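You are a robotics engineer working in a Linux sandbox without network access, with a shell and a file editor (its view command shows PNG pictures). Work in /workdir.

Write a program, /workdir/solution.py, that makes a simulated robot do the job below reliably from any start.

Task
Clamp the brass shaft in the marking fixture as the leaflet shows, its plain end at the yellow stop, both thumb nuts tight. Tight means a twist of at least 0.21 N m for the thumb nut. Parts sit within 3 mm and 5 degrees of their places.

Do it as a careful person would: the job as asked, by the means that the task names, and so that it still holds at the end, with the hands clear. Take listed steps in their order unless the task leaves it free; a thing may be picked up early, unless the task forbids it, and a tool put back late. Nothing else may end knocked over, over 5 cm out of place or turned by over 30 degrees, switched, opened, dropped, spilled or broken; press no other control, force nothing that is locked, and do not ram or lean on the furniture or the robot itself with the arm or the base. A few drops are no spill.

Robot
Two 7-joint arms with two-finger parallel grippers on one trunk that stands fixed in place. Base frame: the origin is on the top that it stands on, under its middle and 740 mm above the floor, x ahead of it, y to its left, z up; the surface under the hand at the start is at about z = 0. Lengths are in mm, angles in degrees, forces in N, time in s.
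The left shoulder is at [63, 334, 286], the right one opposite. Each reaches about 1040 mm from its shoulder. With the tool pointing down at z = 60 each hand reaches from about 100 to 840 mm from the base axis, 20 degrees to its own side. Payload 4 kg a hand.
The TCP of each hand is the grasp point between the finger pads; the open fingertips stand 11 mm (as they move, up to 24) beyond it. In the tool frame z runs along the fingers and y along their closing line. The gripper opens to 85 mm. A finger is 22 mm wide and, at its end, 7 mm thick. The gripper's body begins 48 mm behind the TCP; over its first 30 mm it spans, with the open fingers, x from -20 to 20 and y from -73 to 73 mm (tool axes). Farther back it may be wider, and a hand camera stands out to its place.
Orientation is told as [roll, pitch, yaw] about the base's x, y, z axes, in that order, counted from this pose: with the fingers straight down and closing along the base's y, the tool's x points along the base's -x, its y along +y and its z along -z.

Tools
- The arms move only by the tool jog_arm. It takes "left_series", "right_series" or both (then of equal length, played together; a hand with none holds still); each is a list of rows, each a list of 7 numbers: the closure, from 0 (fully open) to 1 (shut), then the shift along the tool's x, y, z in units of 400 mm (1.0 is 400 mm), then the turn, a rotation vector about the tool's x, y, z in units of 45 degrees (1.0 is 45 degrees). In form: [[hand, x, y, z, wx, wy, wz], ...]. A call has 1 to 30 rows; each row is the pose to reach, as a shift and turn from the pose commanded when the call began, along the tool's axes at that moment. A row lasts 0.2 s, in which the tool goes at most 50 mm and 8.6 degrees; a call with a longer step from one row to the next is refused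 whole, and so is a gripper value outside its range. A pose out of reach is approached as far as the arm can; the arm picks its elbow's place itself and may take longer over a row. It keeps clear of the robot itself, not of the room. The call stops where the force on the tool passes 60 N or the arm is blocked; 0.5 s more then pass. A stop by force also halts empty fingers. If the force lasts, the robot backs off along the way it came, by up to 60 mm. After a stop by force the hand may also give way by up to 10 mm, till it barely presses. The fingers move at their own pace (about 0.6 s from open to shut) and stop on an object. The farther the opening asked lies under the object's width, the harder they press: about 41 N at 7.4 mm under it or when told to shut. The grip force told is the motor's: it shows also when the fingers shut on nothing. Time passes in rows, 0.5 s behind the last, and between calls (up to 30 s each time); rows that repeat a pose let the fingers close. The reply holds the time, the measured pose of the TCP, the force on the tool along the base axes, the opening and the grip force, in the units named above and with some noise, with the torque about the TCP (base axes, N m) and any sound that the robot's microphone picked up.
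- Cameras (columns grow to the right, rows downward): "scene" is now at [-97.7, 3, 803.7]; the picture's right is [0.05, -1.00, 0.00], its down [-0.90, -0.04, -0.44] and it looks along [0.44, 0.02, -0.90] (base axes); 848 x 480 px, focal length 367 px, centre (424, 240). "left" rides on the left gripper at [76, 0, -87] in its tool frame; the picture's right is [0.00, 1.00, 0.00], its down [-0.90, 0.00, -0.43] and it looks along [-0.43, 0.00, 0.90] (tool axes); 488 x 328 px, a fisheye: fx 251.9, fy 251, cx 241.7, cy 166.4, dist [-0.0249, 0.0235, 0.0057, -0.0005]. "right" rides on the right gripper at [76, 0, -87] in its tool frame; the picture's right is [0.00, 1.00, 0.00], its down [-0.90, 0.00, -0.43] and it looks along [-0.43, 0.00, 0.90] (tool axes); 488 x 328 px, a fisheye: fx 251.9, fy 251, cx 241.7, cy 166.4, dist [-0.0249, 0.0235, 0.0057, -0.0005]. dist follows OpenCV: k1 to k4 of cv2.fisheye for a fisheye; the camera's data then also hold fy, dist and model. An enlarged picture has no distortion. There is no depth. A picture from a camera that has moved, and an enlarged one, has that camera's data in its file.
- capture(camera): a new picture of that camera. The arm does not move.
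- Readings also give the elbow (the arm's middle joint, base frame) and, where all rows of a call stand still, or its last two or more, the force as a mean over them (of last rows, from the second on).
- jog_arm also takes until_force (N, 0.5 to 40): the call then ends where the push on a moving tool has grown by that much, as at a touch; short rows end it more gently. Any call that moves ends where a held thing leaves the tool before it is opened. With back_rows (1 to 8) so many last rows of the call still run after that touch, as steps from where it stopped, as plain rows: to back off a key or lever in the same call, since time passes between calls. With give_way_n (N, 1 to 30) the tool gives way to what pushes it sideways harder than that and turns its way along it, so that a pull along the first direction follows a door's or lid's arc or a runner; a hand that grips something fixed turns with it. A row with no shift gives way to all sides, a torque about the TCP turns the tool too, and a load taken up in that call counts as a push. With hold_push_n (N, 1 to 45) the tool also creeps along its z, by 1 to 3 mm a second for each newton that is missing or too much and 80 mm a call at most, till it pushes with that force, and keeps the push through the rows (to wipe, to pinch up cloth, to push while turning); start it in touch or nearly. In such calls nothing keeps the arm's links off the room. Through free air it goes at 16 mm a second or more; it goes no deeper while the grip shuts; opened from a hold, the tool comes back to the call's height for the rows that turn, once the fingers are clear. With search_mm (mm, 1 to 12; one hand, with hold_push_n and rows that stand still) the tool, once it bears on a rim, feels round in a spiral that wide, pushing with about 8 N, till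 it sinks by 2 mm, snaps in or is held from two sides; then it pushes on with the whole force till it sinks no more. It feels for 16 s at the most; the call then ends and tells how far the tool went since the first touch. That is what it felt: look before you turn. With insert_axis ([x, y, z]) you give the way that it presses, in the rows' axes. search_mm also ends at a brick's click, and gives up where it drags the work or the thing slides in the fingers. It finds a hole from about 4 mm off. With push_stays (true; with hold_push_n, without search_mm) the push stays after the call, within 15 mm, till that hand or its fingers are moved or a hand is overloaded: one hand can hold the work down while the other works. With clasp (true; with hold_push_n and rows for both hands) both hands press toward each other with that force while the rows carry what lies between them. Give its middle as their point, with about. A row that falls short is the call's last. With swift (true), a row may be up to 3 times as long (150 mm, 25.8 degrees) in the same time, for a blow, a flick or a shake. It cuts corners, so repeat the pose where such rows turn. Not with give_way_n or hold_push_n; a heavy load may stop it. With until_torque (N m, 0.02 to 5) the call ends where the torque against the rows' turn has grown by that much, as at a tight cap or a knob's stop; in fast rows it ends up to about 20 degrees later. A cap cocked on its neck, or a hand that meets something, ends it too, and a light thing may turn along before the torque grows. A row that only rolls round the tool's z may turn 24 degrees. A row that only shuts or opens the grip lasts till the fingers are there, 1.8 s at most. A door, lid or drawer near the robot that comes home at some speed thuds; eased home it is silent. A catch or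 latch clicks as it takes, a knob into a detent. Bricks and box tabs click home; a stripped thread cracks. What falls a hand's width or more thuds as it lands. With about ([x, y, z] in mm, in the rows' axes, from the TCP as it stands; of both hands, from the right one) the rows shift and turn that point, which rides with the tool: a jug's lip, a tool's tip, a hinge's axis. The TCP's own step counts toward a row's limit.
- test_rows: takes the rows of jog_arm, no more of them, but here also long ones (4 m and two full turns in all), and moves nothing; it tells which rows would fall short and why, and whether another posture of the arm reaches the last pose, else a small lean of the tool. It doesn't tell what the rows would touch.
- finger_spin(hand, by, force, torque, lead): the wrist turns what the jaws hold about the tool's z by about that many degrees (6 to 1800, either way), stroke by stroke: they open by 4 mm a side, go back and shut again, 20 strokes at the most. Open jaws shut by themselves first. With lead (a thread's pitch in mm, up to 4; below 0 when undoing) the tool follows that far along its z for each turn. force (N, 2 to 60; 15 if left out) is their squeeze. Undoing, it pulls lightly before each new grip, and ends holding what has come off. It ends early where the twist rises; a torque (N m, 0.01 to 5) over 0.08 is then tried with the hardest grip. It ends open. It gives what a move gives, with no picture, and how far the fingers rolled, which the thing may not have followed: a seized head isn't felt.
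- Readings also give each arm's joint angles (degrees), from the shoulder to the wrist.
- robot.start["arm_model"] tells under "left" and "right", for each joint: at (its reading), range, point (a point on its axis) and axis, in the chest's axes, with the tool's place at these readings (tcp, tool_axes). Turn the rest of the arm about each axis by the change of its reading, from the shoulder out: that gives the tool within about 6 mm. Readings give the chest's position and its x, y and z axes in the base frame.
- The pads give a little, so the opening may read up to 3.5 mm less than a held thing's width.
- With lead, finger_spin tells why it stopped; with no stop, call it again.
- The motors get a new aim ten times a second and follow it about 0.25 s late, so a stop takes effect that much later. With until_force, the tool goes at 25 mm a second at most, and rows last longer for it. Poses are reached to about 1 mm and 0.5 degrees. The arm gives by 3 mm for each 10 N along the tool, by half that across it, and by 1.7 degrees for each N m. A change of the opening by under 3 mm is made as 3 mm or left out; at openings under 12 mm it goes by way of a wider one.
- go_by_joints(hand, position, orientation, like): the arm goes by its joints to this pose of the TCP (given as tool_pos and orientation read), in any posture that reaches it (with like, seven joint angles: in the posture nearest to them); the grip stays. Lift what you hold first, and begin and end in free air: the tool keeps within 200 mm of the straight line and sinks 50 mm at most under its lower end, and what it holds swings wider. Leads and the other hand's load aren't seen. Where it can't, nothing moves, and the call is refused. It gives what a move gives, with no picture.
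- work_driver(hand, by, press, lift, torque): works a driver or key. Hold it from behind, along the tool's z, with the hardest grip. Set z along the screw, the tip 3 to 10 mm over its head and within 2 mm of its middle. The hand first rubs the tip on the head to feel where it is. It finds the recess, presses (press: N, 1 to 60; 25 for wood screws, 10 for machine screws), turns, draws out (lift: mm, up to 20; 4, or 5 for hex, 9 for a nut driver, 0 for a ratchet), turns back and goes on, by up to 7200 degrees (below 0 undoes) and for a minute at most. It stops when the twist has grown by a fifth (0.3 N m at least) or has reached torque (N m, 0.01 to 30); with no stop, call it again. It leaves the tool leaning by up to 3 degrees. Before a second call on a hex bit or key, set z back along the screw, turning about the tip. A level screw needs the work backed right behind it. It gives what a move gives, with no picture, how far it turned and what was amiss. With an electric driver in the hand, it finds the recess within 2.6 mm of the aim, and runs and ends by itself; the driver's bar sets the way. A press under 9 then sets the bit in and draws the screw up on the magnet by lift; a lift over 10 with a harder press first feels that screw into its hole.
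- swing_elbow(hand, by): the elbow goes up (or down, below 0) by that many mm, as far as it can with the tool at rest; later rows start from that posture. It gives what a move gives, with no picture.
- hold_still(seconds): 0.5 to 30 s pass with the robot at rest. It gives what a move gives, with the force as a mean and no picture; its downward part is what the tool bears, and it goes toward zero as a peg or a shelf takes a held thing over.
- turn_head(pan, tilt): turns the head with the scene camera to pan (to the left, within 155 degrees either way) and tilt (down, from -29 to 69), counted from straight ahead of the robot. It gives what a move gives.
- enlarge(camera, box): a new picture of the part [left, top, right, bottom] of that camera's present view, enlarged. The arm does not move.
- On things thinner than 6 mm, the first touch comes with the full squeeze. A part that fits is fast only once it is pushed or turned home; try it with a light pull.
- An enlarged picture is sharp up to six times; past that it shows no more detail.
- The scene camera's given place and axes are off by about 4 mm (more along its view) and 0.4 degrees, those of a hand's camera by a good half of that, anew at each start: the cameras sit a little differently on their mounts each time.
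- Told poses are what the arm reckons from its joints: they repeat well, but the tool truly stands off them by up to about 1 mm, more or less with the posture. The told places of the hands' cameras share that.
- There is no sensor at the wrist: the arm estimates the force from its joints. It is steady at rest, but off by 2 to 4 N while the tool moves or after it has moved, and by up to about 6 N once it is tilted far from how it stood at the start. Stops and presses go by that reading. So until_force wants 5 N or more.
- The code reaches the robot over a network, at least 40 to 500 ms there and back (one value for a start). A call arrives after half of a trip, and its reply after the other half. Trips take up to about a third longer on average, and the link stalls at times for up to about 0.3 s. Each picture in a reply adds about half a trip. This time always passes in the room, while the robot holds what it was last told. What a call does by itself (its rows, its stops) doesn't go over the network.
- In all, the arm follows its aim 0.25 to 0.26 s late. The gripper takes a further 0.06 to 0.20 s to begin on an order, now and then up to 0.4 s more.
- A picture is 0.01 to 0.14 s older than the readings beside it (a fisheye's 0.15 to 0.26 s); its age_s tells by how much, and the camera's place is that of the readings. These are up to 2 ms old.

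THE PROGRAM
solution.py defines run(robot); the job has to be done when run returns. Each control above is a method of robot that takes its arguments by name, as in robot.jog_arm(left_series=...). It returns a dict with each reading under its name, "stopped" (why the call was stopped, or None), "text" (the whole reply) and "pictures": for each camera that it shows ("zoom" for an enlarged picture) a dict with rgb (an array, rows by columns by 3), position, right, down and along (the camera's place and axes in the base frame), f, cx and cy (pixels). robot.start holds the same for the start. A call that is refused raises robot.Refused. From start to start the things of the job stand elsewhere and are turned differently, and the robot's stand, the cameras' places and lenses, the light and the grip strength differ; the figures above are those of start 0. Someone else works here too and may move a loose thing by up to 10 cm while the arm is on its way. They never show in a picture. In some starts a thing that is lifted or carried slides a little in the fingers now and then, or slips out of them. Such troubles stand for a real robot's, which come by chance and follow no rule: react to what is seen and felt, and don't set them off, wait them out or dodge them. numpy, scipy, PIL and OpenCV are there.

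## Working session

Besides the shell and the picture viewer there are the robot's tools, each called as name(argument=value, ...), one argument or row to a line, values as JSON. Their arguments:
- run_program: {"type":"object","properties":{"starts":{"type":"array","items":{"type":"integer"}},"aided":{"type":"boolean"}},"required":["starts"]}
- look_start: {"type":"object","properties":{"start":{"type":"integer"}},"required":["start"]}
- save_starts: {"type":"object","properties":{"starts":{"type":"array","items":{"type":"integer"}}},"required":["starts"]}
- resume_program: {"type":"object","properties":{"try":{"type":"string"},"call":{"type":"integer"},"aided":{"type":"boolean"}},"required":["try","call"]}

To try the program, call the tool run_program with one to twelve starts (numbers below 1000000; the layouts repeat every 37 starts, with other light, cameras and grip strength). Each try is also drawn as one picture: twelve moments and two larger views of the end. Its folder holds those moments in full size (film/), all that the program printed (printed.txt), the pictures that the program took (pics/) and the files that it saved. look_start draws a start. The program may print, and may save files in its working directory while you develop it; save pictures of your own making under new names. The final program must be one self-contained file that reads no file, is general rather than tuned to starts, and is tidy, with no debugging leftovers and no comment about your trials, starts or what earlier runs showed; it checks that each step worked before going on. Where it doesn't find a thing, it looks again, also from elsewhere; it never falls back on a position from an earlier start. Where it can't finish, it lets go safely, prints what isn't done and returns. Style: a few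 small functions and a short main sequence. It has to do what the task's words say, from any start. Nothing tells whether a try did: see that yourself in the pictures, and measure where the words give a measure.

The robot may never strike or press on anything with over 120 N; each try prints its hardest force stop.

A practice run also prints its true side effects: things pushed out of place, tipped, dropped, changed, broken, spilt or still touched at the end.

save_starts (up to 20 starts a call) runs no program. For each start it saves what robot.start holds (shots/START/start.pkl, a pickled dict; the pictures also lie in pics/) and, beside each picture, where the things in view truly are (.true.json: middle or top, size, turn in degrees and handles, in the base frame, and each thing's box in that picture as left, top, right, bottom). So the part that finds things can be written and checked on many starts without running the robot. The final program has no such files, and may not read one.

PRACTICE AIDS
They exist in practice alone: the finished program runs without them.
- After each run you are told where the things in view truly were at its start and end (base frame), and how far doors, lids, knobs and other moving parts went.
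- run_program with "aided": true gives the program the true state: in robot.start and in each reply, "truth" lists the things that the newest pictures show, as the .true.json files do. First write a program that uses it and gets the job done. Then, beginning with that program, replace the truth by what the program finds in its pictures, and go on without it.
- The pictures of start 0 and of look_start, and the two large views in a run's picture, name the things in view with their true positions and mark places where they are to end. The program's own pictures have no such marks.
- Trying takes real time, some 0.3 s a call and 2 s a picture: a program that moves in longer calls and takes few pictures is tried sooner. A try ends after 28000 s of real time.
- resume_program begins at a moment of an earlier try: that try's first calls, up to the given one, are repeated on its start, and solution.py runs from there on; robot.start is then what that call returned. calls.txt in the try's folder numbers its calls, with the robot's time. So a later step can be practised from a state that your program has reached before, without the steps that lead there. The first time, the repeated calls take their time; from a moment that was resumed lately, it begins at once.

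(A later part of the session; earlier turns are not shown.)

```bash
cd /workdir/runs; cat > ../dev/lg <<'E'
#!/bin/bash
# lg run pattern-from count : a short view of a run's log
grep -v '^ ' /workdir/runs/$1/log.txt | sed -E 's/plate \(0.0 0.0 0.0 \| 0.0 0.0 0.0\) //; s/ lack \[\]//; s/^\[([0-9]+)s c([0-9]+)\]/c\2/; s/-0\.0/0/g; s/ 0\.0/ 0/g; s/  +/ /g' | grep -v ' settle ' | grep -A${3:-20} -m1 -E "$2" | cut -c1-${4:-200}
E
chmod +x ../dev/lg; ../dev/lg 017_start7 'confirm post' 14; echo; ../dev/lg 017_start22 'plan shaft' 14;  echo; ../dev/lg 017_start0 'plan strap' 60 | grep -v _spot
```

```text
c193 confirm post(342.1 -256.9 33.3 T0 s0.76) loose (2.7 0.4 -3.3 | -0.1 -0.2 5.7) TRUE[0.9 1.9 0.7]T0
c193 plan post(342.1 -256.9 33.3 T0 s0.76) seat right w18 c1.4 L7/7 TRUE[0.9 1.9 0.7]T0
c198 v033_spot post(342.5 -256.6 34.2 T0 s0.90)
c198 plan post(342.5 -256.6 34.2 T0 s0.90) seat right w18 c1.2 L7/7 TRUE[ 0.5 1.6 -0.2]T0
c201 lower left -0.1 moved [ 0.1 -0.1 -44.7] dF [-0.9 -1.2 -0.6]
c205 v034_hold slip (1.4 0.6 -1.3 | 0.2 0.5 -0.1) a0.67 w17.5 plate (0 -0.4 -0.1 | 0 0 0) post(344.3 -257.1 80.1 T0 s0.90) seat right w18 c0.5 L8/8 TRUE[-1.3 0.1 -1.1]T0
c205 took w 17.5
c208 v035_hold slip (-0.2 -0.1 -0.3 | -0.1 0.1 0) a0.65 w17.5 plate (0 -0.1 0 | 0 0 0.1) post(344.2 -254.3 51.1 T1 s0.90) seat right w18 c0.5 L8/8 TRUE[-1.2 0.3 -1.1]T0
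c213 lower left 0.4 moved [ -1.1 -0.2 -14.2] dF [-1.3 1.3 2.1]
c217 v036_spot post(342.0 -256.2 33.6 T0 s0.76)
c217 confirm post(342.0 -256.2 33.6 T0 s0.76) loose (2.4 -0.3 -3.2 | -0.1 -0.2 5.4) TRUE[1. 1.2 0.4]T0
c217 plan post(342.0 -256.2 33.6 T0 s0.76) seat right w18 c1.3 L7/7 TRUE[1. 1.2 0.4]T0
c222 v037_spot post(342.5 -256.0 33.7 T0 s0.90)
c222 plan post(342.5 -256.0 33.7 T0 s0.90) seat right w18 c1.3 L7/7 TRUE[0.5 1. 0.3]T0
c225 lower left 0.2 moved [ -0.9 -0.5 -44.7] dF [-1.9 -0.5 0.6]

c285 plan shaft(325.0 -223.4 19.5 T94 s0.79) seat right w24 c4.1 L4/0 TRUE[1. 0.4 2.5]T5
c291 v048_spot strap(386.0 -297.0 8.4 T0 s0.89) shaft(324.8 -222.7 21.5 T97 s0.76) washer(256.8 -152.7 12.9 T27 s0.65)
c291 plan shaft(324.8 -222.7 21.5 T97 s0.76) seat right w24 c1.9 L1/8 TRUE[ 1.2 -0.3 0.5]T5
c296 v049_spot shaft(324.9 -223.6 22.5 T97 s0.74) lack ['washer']
c296 plan shaft(324.9 -223.6 22.5 T97 s0.74) seat right w24 c1.6 L1/8 TRUE[ 1.1 0.6 -0.5]T5
c299 lower left -0.1 moved [ 0.4 -0.4 -45.2] dF [0.3 1.6 0.6]
c303 v050_hold slip (0.0 -0.4 -0.6 | 0 1.6 0.1) a0.77 w24.2 shaft(325.1 -224.0 67.9 T95 s0.74) seat right w24 c1.9 L6/6 TRUE[ 0.9 0. -0.9]T5
c303 took w 24.2
c307 v051_hold slip (3.3 0.4 0 | 0 0.1 0) a0.67 w24.2 plate (-0.9 1.4 0.6 | 0.1 0 0) shaft(281.1 107.4 105.9 T90 s0.74) seat right w24 c0.4 L6/6 TRUE[-0.1 -3.4 -0.9]T2
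c310 v052_hold slip (-1.8 -0.2 -0.5 | 0 0 0) a0.70 w24.2 plate (-0.4 -0.5 0.1 | 0.1 -0.1 0) shaft(280.1 104.3 76.5 T90 s0.74) seat right w24 c0.4 L6/6 TRUE[-0.1 -1.3 -1.5]T2
c315 lower left 10.2 moved [ -0.4 -0.4 -15.7] dF [ 0.7 -0.4 0.9]
c318 v053_hold slip (0.4 0.2 1.6 | 0 -10.9 0.3) a0.73 w24.2 plate (0.2 0 -0.2 | 0.1 -0.1 0) shaft(280.5 105.9 74.0 T101 s0.74) seat right w24 c1.0 L17/17 TRUE[-0.5 -1.9 -1. ]T10
c321 v054_hold slip (0.3 -0.1 -0.3 | 0 -0.3 0) a0.64 w24.2 plate (0.1 -0.1 0.3 | 0 0 -0.1) shaft(280.3 105.0 76.5 T90 s0.74) seat right w24 c0.6 L18/18 TRUE[-0.3 -2. -1.5]T4
c322 lower left 11.5 moved [ -0.1 0. -14.9] dF [1.1 0.3 2.4]
c325 v055_hold slip (-0.1 0 1.8 | 0 -11.0 -0.1) a0.75 w24.2 plate (-0.2 0.1 0 | 0 0 0) shaft(280.5 105.4 73.8 T101 s0.74) seat right w24 c3.3 L32/32 TRUE[ 0.5 -2.4 -1.8]T11

c399 plan strap(434.4 16.7 9.5 T3 s1.00) seat right w22 c2.7 L3/0 TRUE[-0.4 0.3 -1.5]T0
c405 plan strap(434.5 14.9 7.4 T0 s0.91) seat right w22 c2.4 L0/0 TRUE[-0.5 2.1 0.6]T0
c410 plan strap(434.8 15.3 8.2 T0 s0.97) seat right w22 c2.2 L0/0 TRUE[-0.8 1.7 -0.2]T0
c414 lower left -0.5 moved [ -0.2 0.2 -45.4] dF [1.4 0.6 0.9]
c418 v071_hold slip (0.0 0.7 -0.1 | 0 -0.1 0) a0.88 w22.0 strap(435.6 15.2 53.5 T0 s0.97) seat right w22 c2.1 L0/0 TRUE[-0.6 0.8 -0.5]T0
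c418 took w 22.0
c421 v072_hold slip (0.8 -0.3 -0.2 | 0 -0.1 0.1) a0.94 w22.0 plate (1.4 -0.5 0.1 | 0 0 -0.1) strap(310.5 44.3 137.9 T0 s0.97) seat right w22 c0.6 L0/0 TRUE[-0.5 0.7 -0.9]T0
c424 v073_hold slip (-0.2 0.3 0.1 | -0.1 -0.1 0) a0.86 w22.0 plate (-0.7 1.3 -1.7 | 0 0 0) strap(310.6 43.6 107.9 T0 s0.97) seat right w22 c0.6 L0/0 TRUE[ 0.4 1.4 -0.9]T0
c426 lower left 36.2 moved [ 0.2 0.1 -1.7] dF [-0.4 -0.4 1.4]
c429 v074_hold slip (0.2 0 -0.1 | 0 0 0) a0.88 w22.0 plate (0.3 -2.1 0.5 | 0 0 0) strap(310.8 45.6 105.5 T0 s0.97) seat right w22 c0.6 L0/0 TRUE[ 0.2 1.4 -0.5]T0
c431 lower left 1.4 moved [ 0.2 0.1 -37.4] dF [ 2.5 -0.3 4. ]
c435 confirm strap(310.7 43.6 68.4 T0 s0.92) SEATED (0.2 0.2 -0.7 | 0 0 0) TRUE[ 0.3 0.4 -0.4]T0
c435 plan strap(170.5 -292.3 6.1 T3 s0.98) seat left w22 c3.9 L3/0 TRUE[1.5 1.3 1.9]T0
c437 PRINT Trying again: the left arm found no clear path.
c441 plan strap(170.5 -292.3 6.1 T3 s0.98) seat left w22 c6.3 L8/7 TRUE[1.5 1.3 1.9]T0
c441 PRINT Trying again: the left arm found no clear path.
c445 plan strap(170.5 -292.3 6.1 T3 s0.98) seat left w22 c4.4 L8/7 TRUE[1.5 1.3 1.9]T0
c445 PRINT Trying again: the left arm found no clear path.
c449 plan strap(170.5 -292.3 6.1 T3 s0.98) seat left w22 c5.6 L3/0 TRUE[1.5 1.3 1.9]T0
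c449 PRINT Trying again: the left arm found no clear path.
c453 plan strap(170.5 -292.3 6.1 T3 s0.98) seat left w22 c5.0 L15/15 TRUE[1.5 1.3 1.9]T0
c458 plan strap(172.3 -293.5 3.8 T2 s0.71) seat left w22 c5.8 L6/8 TRUE[-0.3 2.5 4.2]T0
c463 plan strap(173.0 -293.2 5.7 T0 s0.48) seat left w22 c5.1 L0/0 TRUE[-1. 2.2 2.3]T0
c466 lower left -0.4 moved [ 0.1 0.4 -45.5] dF [ 0. 1.1 -0.3]
c470 v078_hold slip (-2.7 1.0 -2.1 | 0.1 -3.9 0.2) a0.63 w22.0 strap(170.1 -292.2 52.2 T4 s0.48) seat left w22 c3.1 L4/4 TRUE[ 1.9 0.2 -0.2]T0
c470 took w 22.0
c473 v079_hold slip (0.4 -0.2 -2.0 | 0 -7.7 -0.2) a0.64 w22.0 plate (-0.1 0.6 1.5 | 0 0 0.1) strap(311.1 144.1 137.8 T8 s0.48) seat left w22 c1.7 L12/12 TRUE[ 0.9 0.9 -1.8]T4
c476 v080_hold slip (0.4 -0.1 -0.6 | 0.2 0.4 -0.1) a0.66 w22.0 plate (0.8 0 1.2 | 0 0 0) strap(310.5 144.2 107.1 T0 s0.48) seat left w22 c1.4 L11/11 TRUE[ 0.5 0.8 -3.1]T11
c481 lower left 37.3 moved [-0.4 0.1 -1.3] dF [-0.1 0.2 1.9]
c484 v081_hold slip (-0.2 -0.4 0.2 | 0 -0.3 0.1) a0.66 w22.0 plate (-0.2 0.2 0.1 | 0 0 0) strap(311.2 144.9 108.1 T1 s0.48) seat left w22 c1.4 L12/12 TRUE[ 0.8 1.1 -3.1]T11
c489 lower left 37.0 moved [ 0.4 -0.3 -1.3] dF [ 0.6 -0.4 2. ]
c492 v082_hold slip (0.2 0 -0.2 | 0 0.2 0) a0.65 w22.0 plate (0.3 -0.1 0 | 0 0 0) strap(310.7 144.8 108.2 T0 s0.48) seat left w22 c1.4 L11/11 TRUE[ 0.3 1.2 -2.2]T11
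c497 lower left 37.0 moved [ 0. -0.1 -2. ] dF [-0.9 0.5 1.2]
c500 v083_hold slip (0.0 0.2 0.5 | 0 -0.3 0.4) a0.61 w22.0 plate (-0.1 -0.2 -0.1 | 0 0 0) strap(311.7 144.4 107.5 T0 s0.48) seat left w22 c1.4 L12/12 TRUE[ 0.3 0.6 -2.5]T11
c505 lower left 36.9 moved [ 0.2 -0.3 -2. ] dF [-0.1 0.9 1.6]
c508 v084_hold slip (-0.4 0 0.1 | 0 0 -0.1) a0.60 w22.0 plate (-0.1 0.1 0 | 0 0 0) strap(311.4 144.5 107.8 T0 s0.48) seat left w22 c1.4 L12/12 TRUE[ 0.6 0.5 -1.8]T12
c510 lower left 36.5 moved [-0.3 0. -1.6] dF [-0.9 0.1 1.2]
c513 v085_hold slip (0.4 -0.1 0 | 0.1 0 -0.3) a0.63 w22.0 plate (0.1 0.1 0 | 0 0 0) strap(312.3 144.0 108.4 T0 s0.48) seat left w22 c1.4 L12/12 TRUE[ 0.7 1. -2.4]T11
c513 PRINT Trying again: the strap did not go down to its place.
c518 lower left 114.4 moved [ 0. 0.2 -25.8] dF [-3.3 1.5 1. ]
c534 plan strap(399.8 156.9 7.3 T0 s0.94) seat left w22 c3.0 L7/8 TRUE[3.2 1.1 6.7]T161
c538 plan strap(402.2 156.9 11.5 T6 s0.73) seat right w22 c4.5 L9/15 TRUE[0.8 1.1 2.5]T161
c545 plan strap(403.6 156.7 11.5 T5 s0.77) seat right w22 c4.2 L10/15 TRUE[-0.6 1.3 2.5]T161
c550 plan strap(404.6 156.9 17.6 T13 s0.79) seat right w22 c3.4 L10/23 TRUE[-1.6 1.1 -3.6]T161
c556 lower left 0.2 moved [ 0.5 0.5 -45.2] dF [ 0.1 -0.2 0.8]
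c560 v092_hold slip (0.2 1.1 0 | 0 -2.6 -0.1) a0.71 w22.0 strap(404.8 155.4 63.2 T15 s0.79) seat right w22 c3.0 L25/25 TRUE[-0.8 0.6 -3.2]T161
c560 took w 22.0
c564 v093_hold slip (-1.3 -0.7 1.7 | -0.1 -0.3 0.1) a0.73 w22.0 plate (1.9 0.8 -0.1 | 0 0 -0.2) strap(311.3 143.5 135.5 T0 s0.79) seat right w22 c1.5 L25/25 TRUE[-0.3 0.5 -1.5]T177
c567 v094_hold slip (0.0 0.1 0 | -0.1 0.2 -0.1) a0.76 w22.0 plate (0 0.2 -0.6 | 0 0 0) strap(313.7 145.5 108.4 T0 s0.79) seat right w22 c1.5 L25/25 TRUE[-0.7 -0.5 -1.4]T177
c572 lower left 0.4 moved [ -0.2 0. -37.5] dF [-3.2 0.6 1.2]
```

```bash
cd /workdir && wc -l src/*.py dev/*.py && cat src/a_geom.py src/b_shape.py src/c_view.py
```

```text
    75 src/a_geom.py
   106 src/b_shape.py
   175 src/c_view.py
   204 src/d_things.py
    67 src/e_hand.py
   172 src/f_arm.py
   126 src/g_bench.py
   187 src/h_plan.py
    92 src/i_look.py
   145 src/j_work.py
    29 src/z_main.py
    36 dev/base0.py
    51 dev/cal1.py
    30 dev/cal2.py
    20 dev/data.py
    18 dev/dbg.py
    75 dev/debug.py
    20 dev/det1.py
    37 dev/det2.py
    66 dev/dims.py
    45 dev/exp1.py
    10 dev/hold1.py
    39 dev/kin1.py
    11 dev/lib.py
    12 dev/lst.py
    10 dev/main1.py
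     8 dev/main2.py
    16 dev/montage.py
    17 dev/pads1.py
    43 dev/pads2.py
    21 dev/plan1.py
    22 dev/rp.py
     3 dev/sub.py
    30 dev/survey1.py
     7 dev/truth.py
  2025 total
import collections
import contextlib
import functools
import itertools

import cv2
import numpy as np
from scipy.optimize import least_squares
from scipy.spatial import ConvexHull
from scipy.spatial.transform import Rotation

# ---------------------------------------------------------------- poses (4 x 4; mm, degrees)

X, Y, Z = np.eye(3)


def unit(v):
    return v / (np.linalg.norm(v, axis=-1, keepdims=True) + 1e-12)


def pose(at=(0, 0, 0), turn=(0, 0, 0)):
    """The pose with this origin and this rotation vector."""
    T = np.eye(4)
    T[:3, :3] = cv2.Rodrigues(np.radians(np.asarray(turn, float)))[0]
    T[:3, 3] = at
    return T


def frame(at, y, z):
    """The pose with this origin and z axis whose y axis is nearest to the given one."""
    z = unit(np.asarray(z, float))
    x = unit(np.cross(y, z))
    T = pose(at)
    T[:3, :3] = np.column_stack([x, np.cross(z, x), z])
    return T


def raised(T, by):
    return pose(Z * by) @ T


def inv(T):
    out = np.eye(4)
    out[:3, :3] = T[:3, :3].T
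    out[:3, 3] = -T[:3, 3] @ T[:3, :3]
    return out


def apply(T, points):
    return np.asarray(points, float) @ T[:3, :3].T + T[:3, 3]


def turn_of(T):
    return Rotation.from_matrix(T[:3, :3]).as_rotvec(degrees=True)


def turns(A, B):
    """The angles by which poses are turned against each other."""
    return np.degrees(np.arccos(np.clip((np.sum(A[..., :3, :3] * B[..., :3, :3], axis=(-1, -2)) - 1) / 2, -1, 1)))


def angle(a, b):
    return np.degrees(np.arccos(np.clip(unit(a) @ unit(b), -1, 1)))


def dist(a, b):
    return np.linalg.norm(np.subtract(a, b), axis=-1)


def steps(a, b, gap):
    """Evenly spread values or points between a and b, the ends left out."""
    n = max(1, round(float(np.linalg.norm(np.subtract(b, a))) / gap))
    return np.linspace(a, b, 2 * n + 1)[1::2]


# ---------------------------------------------------------------- shapes

class Shape:
    """A rigid thing as samples of its edges (to fit it to pictures) and as convex solids."""

    def __init__(self, gap=2.0):
        self.gap, self.solids, self.corners = gap, [], []
        self.edges = np.zeros((0, 13))      # middle of the rounding, tangent, both faces' normals, radius

    def edge(self, points, tangent, n1, n2, radius):
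        columns = [np.broadcast_to(c, points.shape) for c in (tangent, n1, n2)]
        self.edges = np.vstack([self.edges, np.column_stack([points, *columns, np.full(len(points), radius)])])

    def rounded(self, points, tangent, n1, n2, radius):
        inward = (n1 + n2) / (1 + np.sum(n1 * n2, axis=-1, keepdims=True))
        self.edge(points - radius * inward, tangent, n1, n2, radius)

    def solid(self, corners):
        self.corners.append(np.asarray(corners, float))
        self.solids.append(np.unique(ConvexHull(corners).equations.round(4), axis=0))
        return self

    def box(self, low, high):
        return self.solid(list(itertools.product(*zip(low, high))))

    def prism(self, outline, ends, radius=0.5, pieces=None):
        """An outline (x, z; counter-clockwise) drawn out between two values of y; pieces are its convex parts."""
        P = np.array([[x, 0, z] for x, z in outline], float)
        tangents = unit(np.roll(P, -1, 0) - P)
        normals = np.cross(Y, tangents)
        for i, p in enumerate(P):
            for side, y in zip((-Y, Y), ends):
                self.rounded(steps(p, P[(i + 1) % len(P)], self.gap) + Y * y, tangents[i], normals[i], side, radius)
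            if tangents[i] @ normals[i - 1] < -0.3:
                self.rounded(steps(p + Y * ends[0], p + Y * ends[1], self.gap), Y, normals[i - 1], normals[i], radius)
        for piece in pieces or [range(len(P))]:
            self.solid([P[i] + Y * y for i in piece for y in ends])
        return self

    def circle(self, axis, radius):
        a = steps(0, 2 * np.pi, min(self.gap / radius, 0.5))
        u = unit(np.cross(axis, [0.3, 0.9, 0.1]))
        return np.outer(np.cos(a), u) + np.outer(np.sin(a), np.cross(axis, u))

    def rod(self, a, b, radius, bevel=(0.0, 0.0)):
        """A cylinder from a to b with chamfered ends; an end whose bevel is None shows no rim."""
        a, b = np.array(a, float), np.array(b, float)
        axis = unit(b - a)
        out = self.circle(axis, radius)
        for end, normal, r in ((a, -axis, bevel[0]), (b, axis, bevel[1])):
            slope = unit(normal + out) if r else out
            if r is not None:
                self.edge(end + (radius - r) * out, np.cross(axis, out), normal, slope, 0)
            if r:
                self.edge(end + radius * out - r * normal, np.cross(axis, out), slope, out, 0)
        for side in (-1, 1):
            self.edge(steps(a, b, self.gap), side * axis, 0, 0, radius)
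        out = out[np.linspace(0, len(out), 12, endpoint=False).astype(int)]
        return self.solid(np.vstack([a + radius * out, b + radius * out]))

    def hole(self, at, normal, radius):
        out = self.circle(normal, radius)
        self.edge(np.asarray(at) + radius * out, np.cross(normal, out), normal, normal, 0)
        return self

    def pieces(self):
        """The corners of the solids, in one array."""
        return np.array([np.resize(corners, (24, 3)) for corners in self.corners])

    def middle(self):
        return (self.pieces.min(axis=(0, 1)) + self.pieces.max(axis=(0, 1))) / 2

    def size(self):
        return dist(self.pieces, self.middle).max()

    def planes(self):
        """The planes that bound the solids, in one array."""
        return np.float32(np.stack([np.resize(planes, (max(map(len, self.solids)), 4)) for planes in self.solids], axis=1))

    def outline(self, eye):
        """Points and tangents of the edges that face the eye, and which of them are silhouette."""
        mid, tangent, n1, n2 = (self.edges[:, i:i + 3] for i in (0, 3, 6, 9))
        radius, sight = self.edges[:, 12:], eye - mid
        f1, f2 = (np.sum(n * sight, axis=1) > 0 for n in (n1, n2))
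        limb = ~n1.any(axis=1)
        side = unit(np.cross(tangent, sight))
        side[np.sum(side * (n1 + n2), axis=1) < 0] *= -1
        rim = limb | (f1 != f2)
        points = mid + radius * np.where(rim[:, None], side, unit(n1 + n2))
        keep = limb | f1 | f2
        keep[keep] = ~self.hides(points[keep], eye, 0.7)
        return points[keep], tangent[keep], rim[keep]

    def hides(self, points, eye, inset=0.0):
        """Which of the points lie behind this shape, made smaller by inset, as seen from the eye."""
        start = self.planes @ np.float32(np.vstack([points.T, np.ones(len(points))])) + np.float32(inset)
        rate = (self.planes @ np.float32([*eye, 1]) + np.float32(inset + 1e-4))[..., None] - start
        t = -start / np.where(rate == 0, np.float32(1e-6), rate)
        enter, leave = np.where(rate < 0, t, 0).max(axis=0), np.where(rate < 0, 1, t).min(axis=0)
        return (np.maximum(enter, 0) < np.minimum(leave, 0.9)).any(axis=0)


# ---------------------------------------------------------------- pictures

MAT = (0.27, 0.36, 0.313)      # the mat's colour in white light


class View:
    """An enlarged picture with its camera's pose; things is what is known to stand in the way, robot the arms' share of it."""

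    def __init__(self, picture, robot, mount=np.eye(4)):
        self.rgb = np.asarray(picture["rgb"], np.float32) / 255
        self.f, self.centre = picture["f"], np.array([picture["cx"], picture["cy"]]) - 0.5
        self.told = frame(picture["position"], picture["down"], picture["along"])
        self.T, self.robot, self.things = self.told @ mount, robot, robot
        linear = cv2.GaussianBlur(self.rgb ** 2.2, (0, 0), 0.8)
        self.light = cv2.GaussianBlur(linear.mean(axis=2), (0, 0), 2.5) ** 0.8 + 0.015
        self.gx, self.gy = (cv2.Sobel(linear, -1, *d, scale=1 / 8) for d in ((1, 0), (0, 1)))

    def project(self, points, T=None):
        c = apply(inv(self.T if T is None else T), points)
        return c[..., :2] / np.maximum(c[..., 2:], 1.0) * self.f + self.centre

    def on_level(self, pixels, z):
        """Where the rays through these pixels meet the height z."""
        flat = (np.asarray(pixels, float) - self.centre) / self.f
        rays = flat @ self.T[:3, :2].T + self.T[:3, 2]
        return self.T[:3, 3] + rays * ((z - self.T[2, 3]) / np.minimum(rays[..., 2:], -1e-3))

    def grain(self, point):
        """The size of a pixel at this point."""
        return max((point - self.T[:3, 3]) @ self.T[:3, 2], 30) / self.f

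    def shows(self, points, margin=3):
        """Which of the points are in the picture and not behind a known thing."""
        u = self.project(points)
        seen = ((u > margin) & (u < np.array(self.rgb.shape[1::-1]) - margin)).all(axis=1)
        eye, middle = self.T[:3, 3], points.sum(axis=0) / max(1, len(points))
        sight, spread = unit(middle - eye), dist(points, middle).max(initial=0)
        for shape, T in self.things:
            way = apply(T, shape.middle) - eye
            if way @ way - (way @ sight) ** 2 < (shape.size + spread) ** 2:
                seen[seen] = ~shape.hides(apply(inv(T), points[seen]), apply(inv(T), eye), -0.7)
        return seen

    def share(self, shape, T):
        """The share of the shape's outline that is in sight."""
        return self.shows(apply(T, shape.outline(apply(inv(T), self.T[:3, 3]))[0])).mean()

    def expect(self, shape, T, anywhere=False):
        """The shape's visible edge points, their pixels, the edges' normals there and their weights."""
        points, tangents, rim = shape.outline(apply(inv(T), self.T[:3, 3]))
        seen = np.ones(len(points), bool) if anywhere else self.shows(apply(T, points))
        points, tangents = points[seen], tangents[seen]
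        u = self.project(apply(T, points))
        along = unit(self.project(apply(T, points + 0.1 * tangents)) - u)
        return points, u, along[:, ::-1] * [1, -1], np.where(rim[seen], 1.0, 0.5) / max(1, len(rim))

    def colours(self):
        """For each colour's name, which pixels have it (1) and which may have it (0.5)."""
        smooth = cv2.GaussianBlur(self.rgb, (0, 0), 1.0)
        red, green, blue = cv2.split(smooth)
        mat = (green > 1.15 * red) & (green > blue) & (green > 0.12)
        if mat.mean() > 0.05:
            smooth *= np.float32(MAT) / np.median(smooth[::3, ::3][mat[::3, ::3]], axis=0)
        hue, full, bright = cv2.split(cv2.cvtColor(smooth, cv2.COLOR_RGB2HSV))
        mat = (hue > 90) & (hue < 185) & (full > 0.15)
        black = (bright < np.where(mat, 0.21, 0.45)) & (full * bright < 0.08)
        masks = {"green": mat, "red": ((hue < 20) | (hue > 340)) & (full > 0.3) & (bright > 0.12),
                 "yellow": (hue > 25) & (hue < 70) & (full > 0.25), "blue": (hue > 200) & (hue < 250) & (full > 0.35),
                 "black": black * np.where(bright < np.where(mat, 0.05, 0.26), 1, 0.5), "grey": ~mat & (full < 0.3) & (bright > 0.17)}
        return {name: np.float32(mask) for name, mask in masks.items()}

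    def filling(self, shape, T, colour):
        """The shares of the shape's silhouette that may have and that has this colour, and of a band round it that has it."""
        eye, grid = apply(inv(T), self.T[:3, 3]), np.linspace(-1, 1, 41) * (shape.size + 4)
        facing = frame(shape.middle, [0.3, 0.9, 0.1], shape.middle - eye)
        points = apply(facing, np.stack(np.meshgrid(grid, grid, 0), axis=-1).reshape(-1, 3))
        inner, near, band = (shape.hides(2 * points - eye, eye, inset) for inset in (1.0, -1.2, -4.5))
        seen = self.shows(apply(T, points + (eye - points) * shape.size / dist(eye, shape.middle)))
        inside, outside = (self.colours[colour][tuple(self.project(apply(T, points[which & seen])).round().astype(int).T[::-1])]
                           for which in (inner, band & ~near))
        return [np.sum(which) / (len(which) + 0.1) for which in (inside > 0, inside == 1, outside == 1)]

    def edge_maps(self):
        """For eight directions, how clear an edge lies at or near each pixel."""
        xx, xy, yy = (np.sum(a * b, axis=2) for a, b in ((self.gx, self.gx), (self.gx, self.gy), (self.gy, self.gy)))
        maps = []
        for a in np.arange(8) * np.pi / 8:
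            across = np.abs(xx * np.cos(a) ** 2 + xy * np.sin(2 * a) + yy * np.sin(a) ** 2).astype(np.float32)
            clear = clearness(np.sqrt(across), np.sqrt(np.abs(xx + yy - across)), self.light)
            maps.append((cv2.dilate(clear, disc(max(1, 1.3 * self.f / self.T[2, 3]))) + clear) / 2)
        return np.array(maps)

    def match(self, shape, T, reach):
        """For each visible edge point, the picture's edge that lies within reach (pixels) of it, and how clear it is."""
        points, u, normals, weights = self.expect(shape, T)
        if not len(points):
            return points, u, normals, weights, weights
        s = np.arange(-np.ceil(reach) - 1, np.ceil(reach) + 1.1)
        pixels = (u[:, None] + s[:, None] * normals[:, None]).astype(np.float32)
        gx, gy, light = (cv2.remap(g, pixels, None, cv2.INTER_LINEAR, borderMode=cv2.BORDER_REPLICATE)
                         for g in (self.gx, self.gy, self.light))
        nx, ny = normals.astype(np.float32).T[:, :, None, None]
        slope = np.linalg.norm(gx * nx + gy * ny, axis=2)
        clear = clearness(slope, np.linalg.norm(gx * ny - gy * nx, axis=2), light)
        peaks = clear[:, 1:-1] * (slope[:, 1:-1] >= slope[:, :-2]) * (slope[:, 1:-1] > slope[:, 2:])
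        k = np.argmax(peaks ** 2 * np.exp(-(s[1:-1] / reach) ** 2), axis=1)
        before, best, after = (slope[np.arange(len(k)), k + i] for i in (0, 1, 2))
        shift = s[k + 1] + np.clip(0.5 * (after - before) / (2 * best - before - after + 1e-9), -0.5, 0.5)
        return points, u + shift[:, None] * normals, normals, weights, peaks[np.arange(len(k)), k]


def clearness(across, along, light):
    """From 0 to 1, how clearly these slopes mark an edge."""
    strength = np.maximum(across - 0.7 * along, 0) / light
    return strength / (strength + 0.04)


def disc(radius):
    return cv2.getStructuringElement(cv2.MORPH_ELLIPSE, (2 * round(radius) + 1,) * 2)


def from_above(pictures, robot, low, high, grain=0.75):
    """Pictures from one place, joined as a camera there would see the table looking straight down."""
    eye = np.array(pictures[0]["position"])
    cy, cx = (high - eye[:2]) / grain
    whole = dict(position=eye, down=-X, along=-Z, f=eye[2] / grain, cx=cx, cy=cy,
                 rgb=np.zeros((*((high - low) / grain).astype(int), 3), np.uint8))

    def lens(p):
        return np.array([[p["f"], 0, p["cx"] - 0.5], [0, p["f"], p["cy"] - 0.5], [0, 0, 1]]) @ frame(eye, p["down"], p["along"])[:3, :3].T
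    for p in pictures:
        cv2.warpPerspective(np.asarray(p["rgb"]), lens(whole) @ np.linalg.inv(lens(p)), whole["rgb"].shape[1::-1], whole["rgb"],
                            cv2.INTER_CUBIC, cv2.BORDER_TRANSPARENT)
    return View(whole, robot)


def fit(views, shape, T, slack, reaches, axes=np.eye(4)):
    """Moves the shape onto the pictures' edges; slack is how far it may be off along and about the axes."""
    moved, spring = np.zeros(6), np.diag(1 / np.square(slack, dtype=float))
    for reach in reaches:
        about = pose(apply(T, shape.middle) - axes[:3, 3]) @ axes
        nudges = [about @ pose(d[:3], d[3:]) @ inv(about) @ T for d in np.eye(6) * 0.1]
        stiff, pull = spring.copy(), -spring @ moved
        for view in views:
            pixels = max(2.0, reach / view.grain(about[:3, 3]))
            points, target, normals, weights, clear = view.match(shape, T, pixels)
            miss, *nudged = (np.sum((target - view.project(apply(N, points))) * normals, axis=1) for N in [T] + nudges)
            J = (miss - np.array(nudged)) / 0.1
            weights = 200 / pixels ** 2 * weights * clear ** 2 / (1 + (2.5 * miss / pixels) ** 2)
            stiff, pull = stiff + (J * weights) @ J.T, pull + (J * weights) @ miss
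        step = np.linalg.solve(stiff, pull)
        T, moved = about @ pose(step[:3], step[3:]) @ inv(about) @ T, moved + step
    return T


def best_fit(view, shape, T, shifts, slack, reaches, axes=np.eye(4)):
    """The best of the fits that begin from T shifted along and about the axes; of like ones, the nearest."""
    about = pose(apply(T, shape.middle) - axes[:3, 3]) @ axes
    fits = [fit([view], shape, about @ pose(s[:3], s[3:]) @ inv(about) @ T, slack, reaches, axes) for s in itertools.product(*shifts)]
    best = max(fits, key=lambda F: agreement(view, shape, F) - dist(F[:3, 3], T[:3, 3]) / 200 - turns(F, T) / 300)
    return fit([view], shape, best, slack, (1, 0.5, 0.5), axes)


def agreement(view, shape, T):
    """From 0 to about 1: how well the picture's edges bear out the shape here."""
    near = max(1.0, 0.5 / view.grain(T[:3, 3]))
    points, target, normals, weights, clear = view.match(shape, T, 2 * near)
    if len(points) < 8:
        return 0.0
    found = clear * np.exp(-(dist(target, view.project(apply(T, points))) / near) ** 2)
    rim = weights == weights.max()
    return (found[rim].sum() + 0.4 * (found[~rim] - 0.25).sum()) / max(rim.sum(), 0.4 * len(rim))
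```

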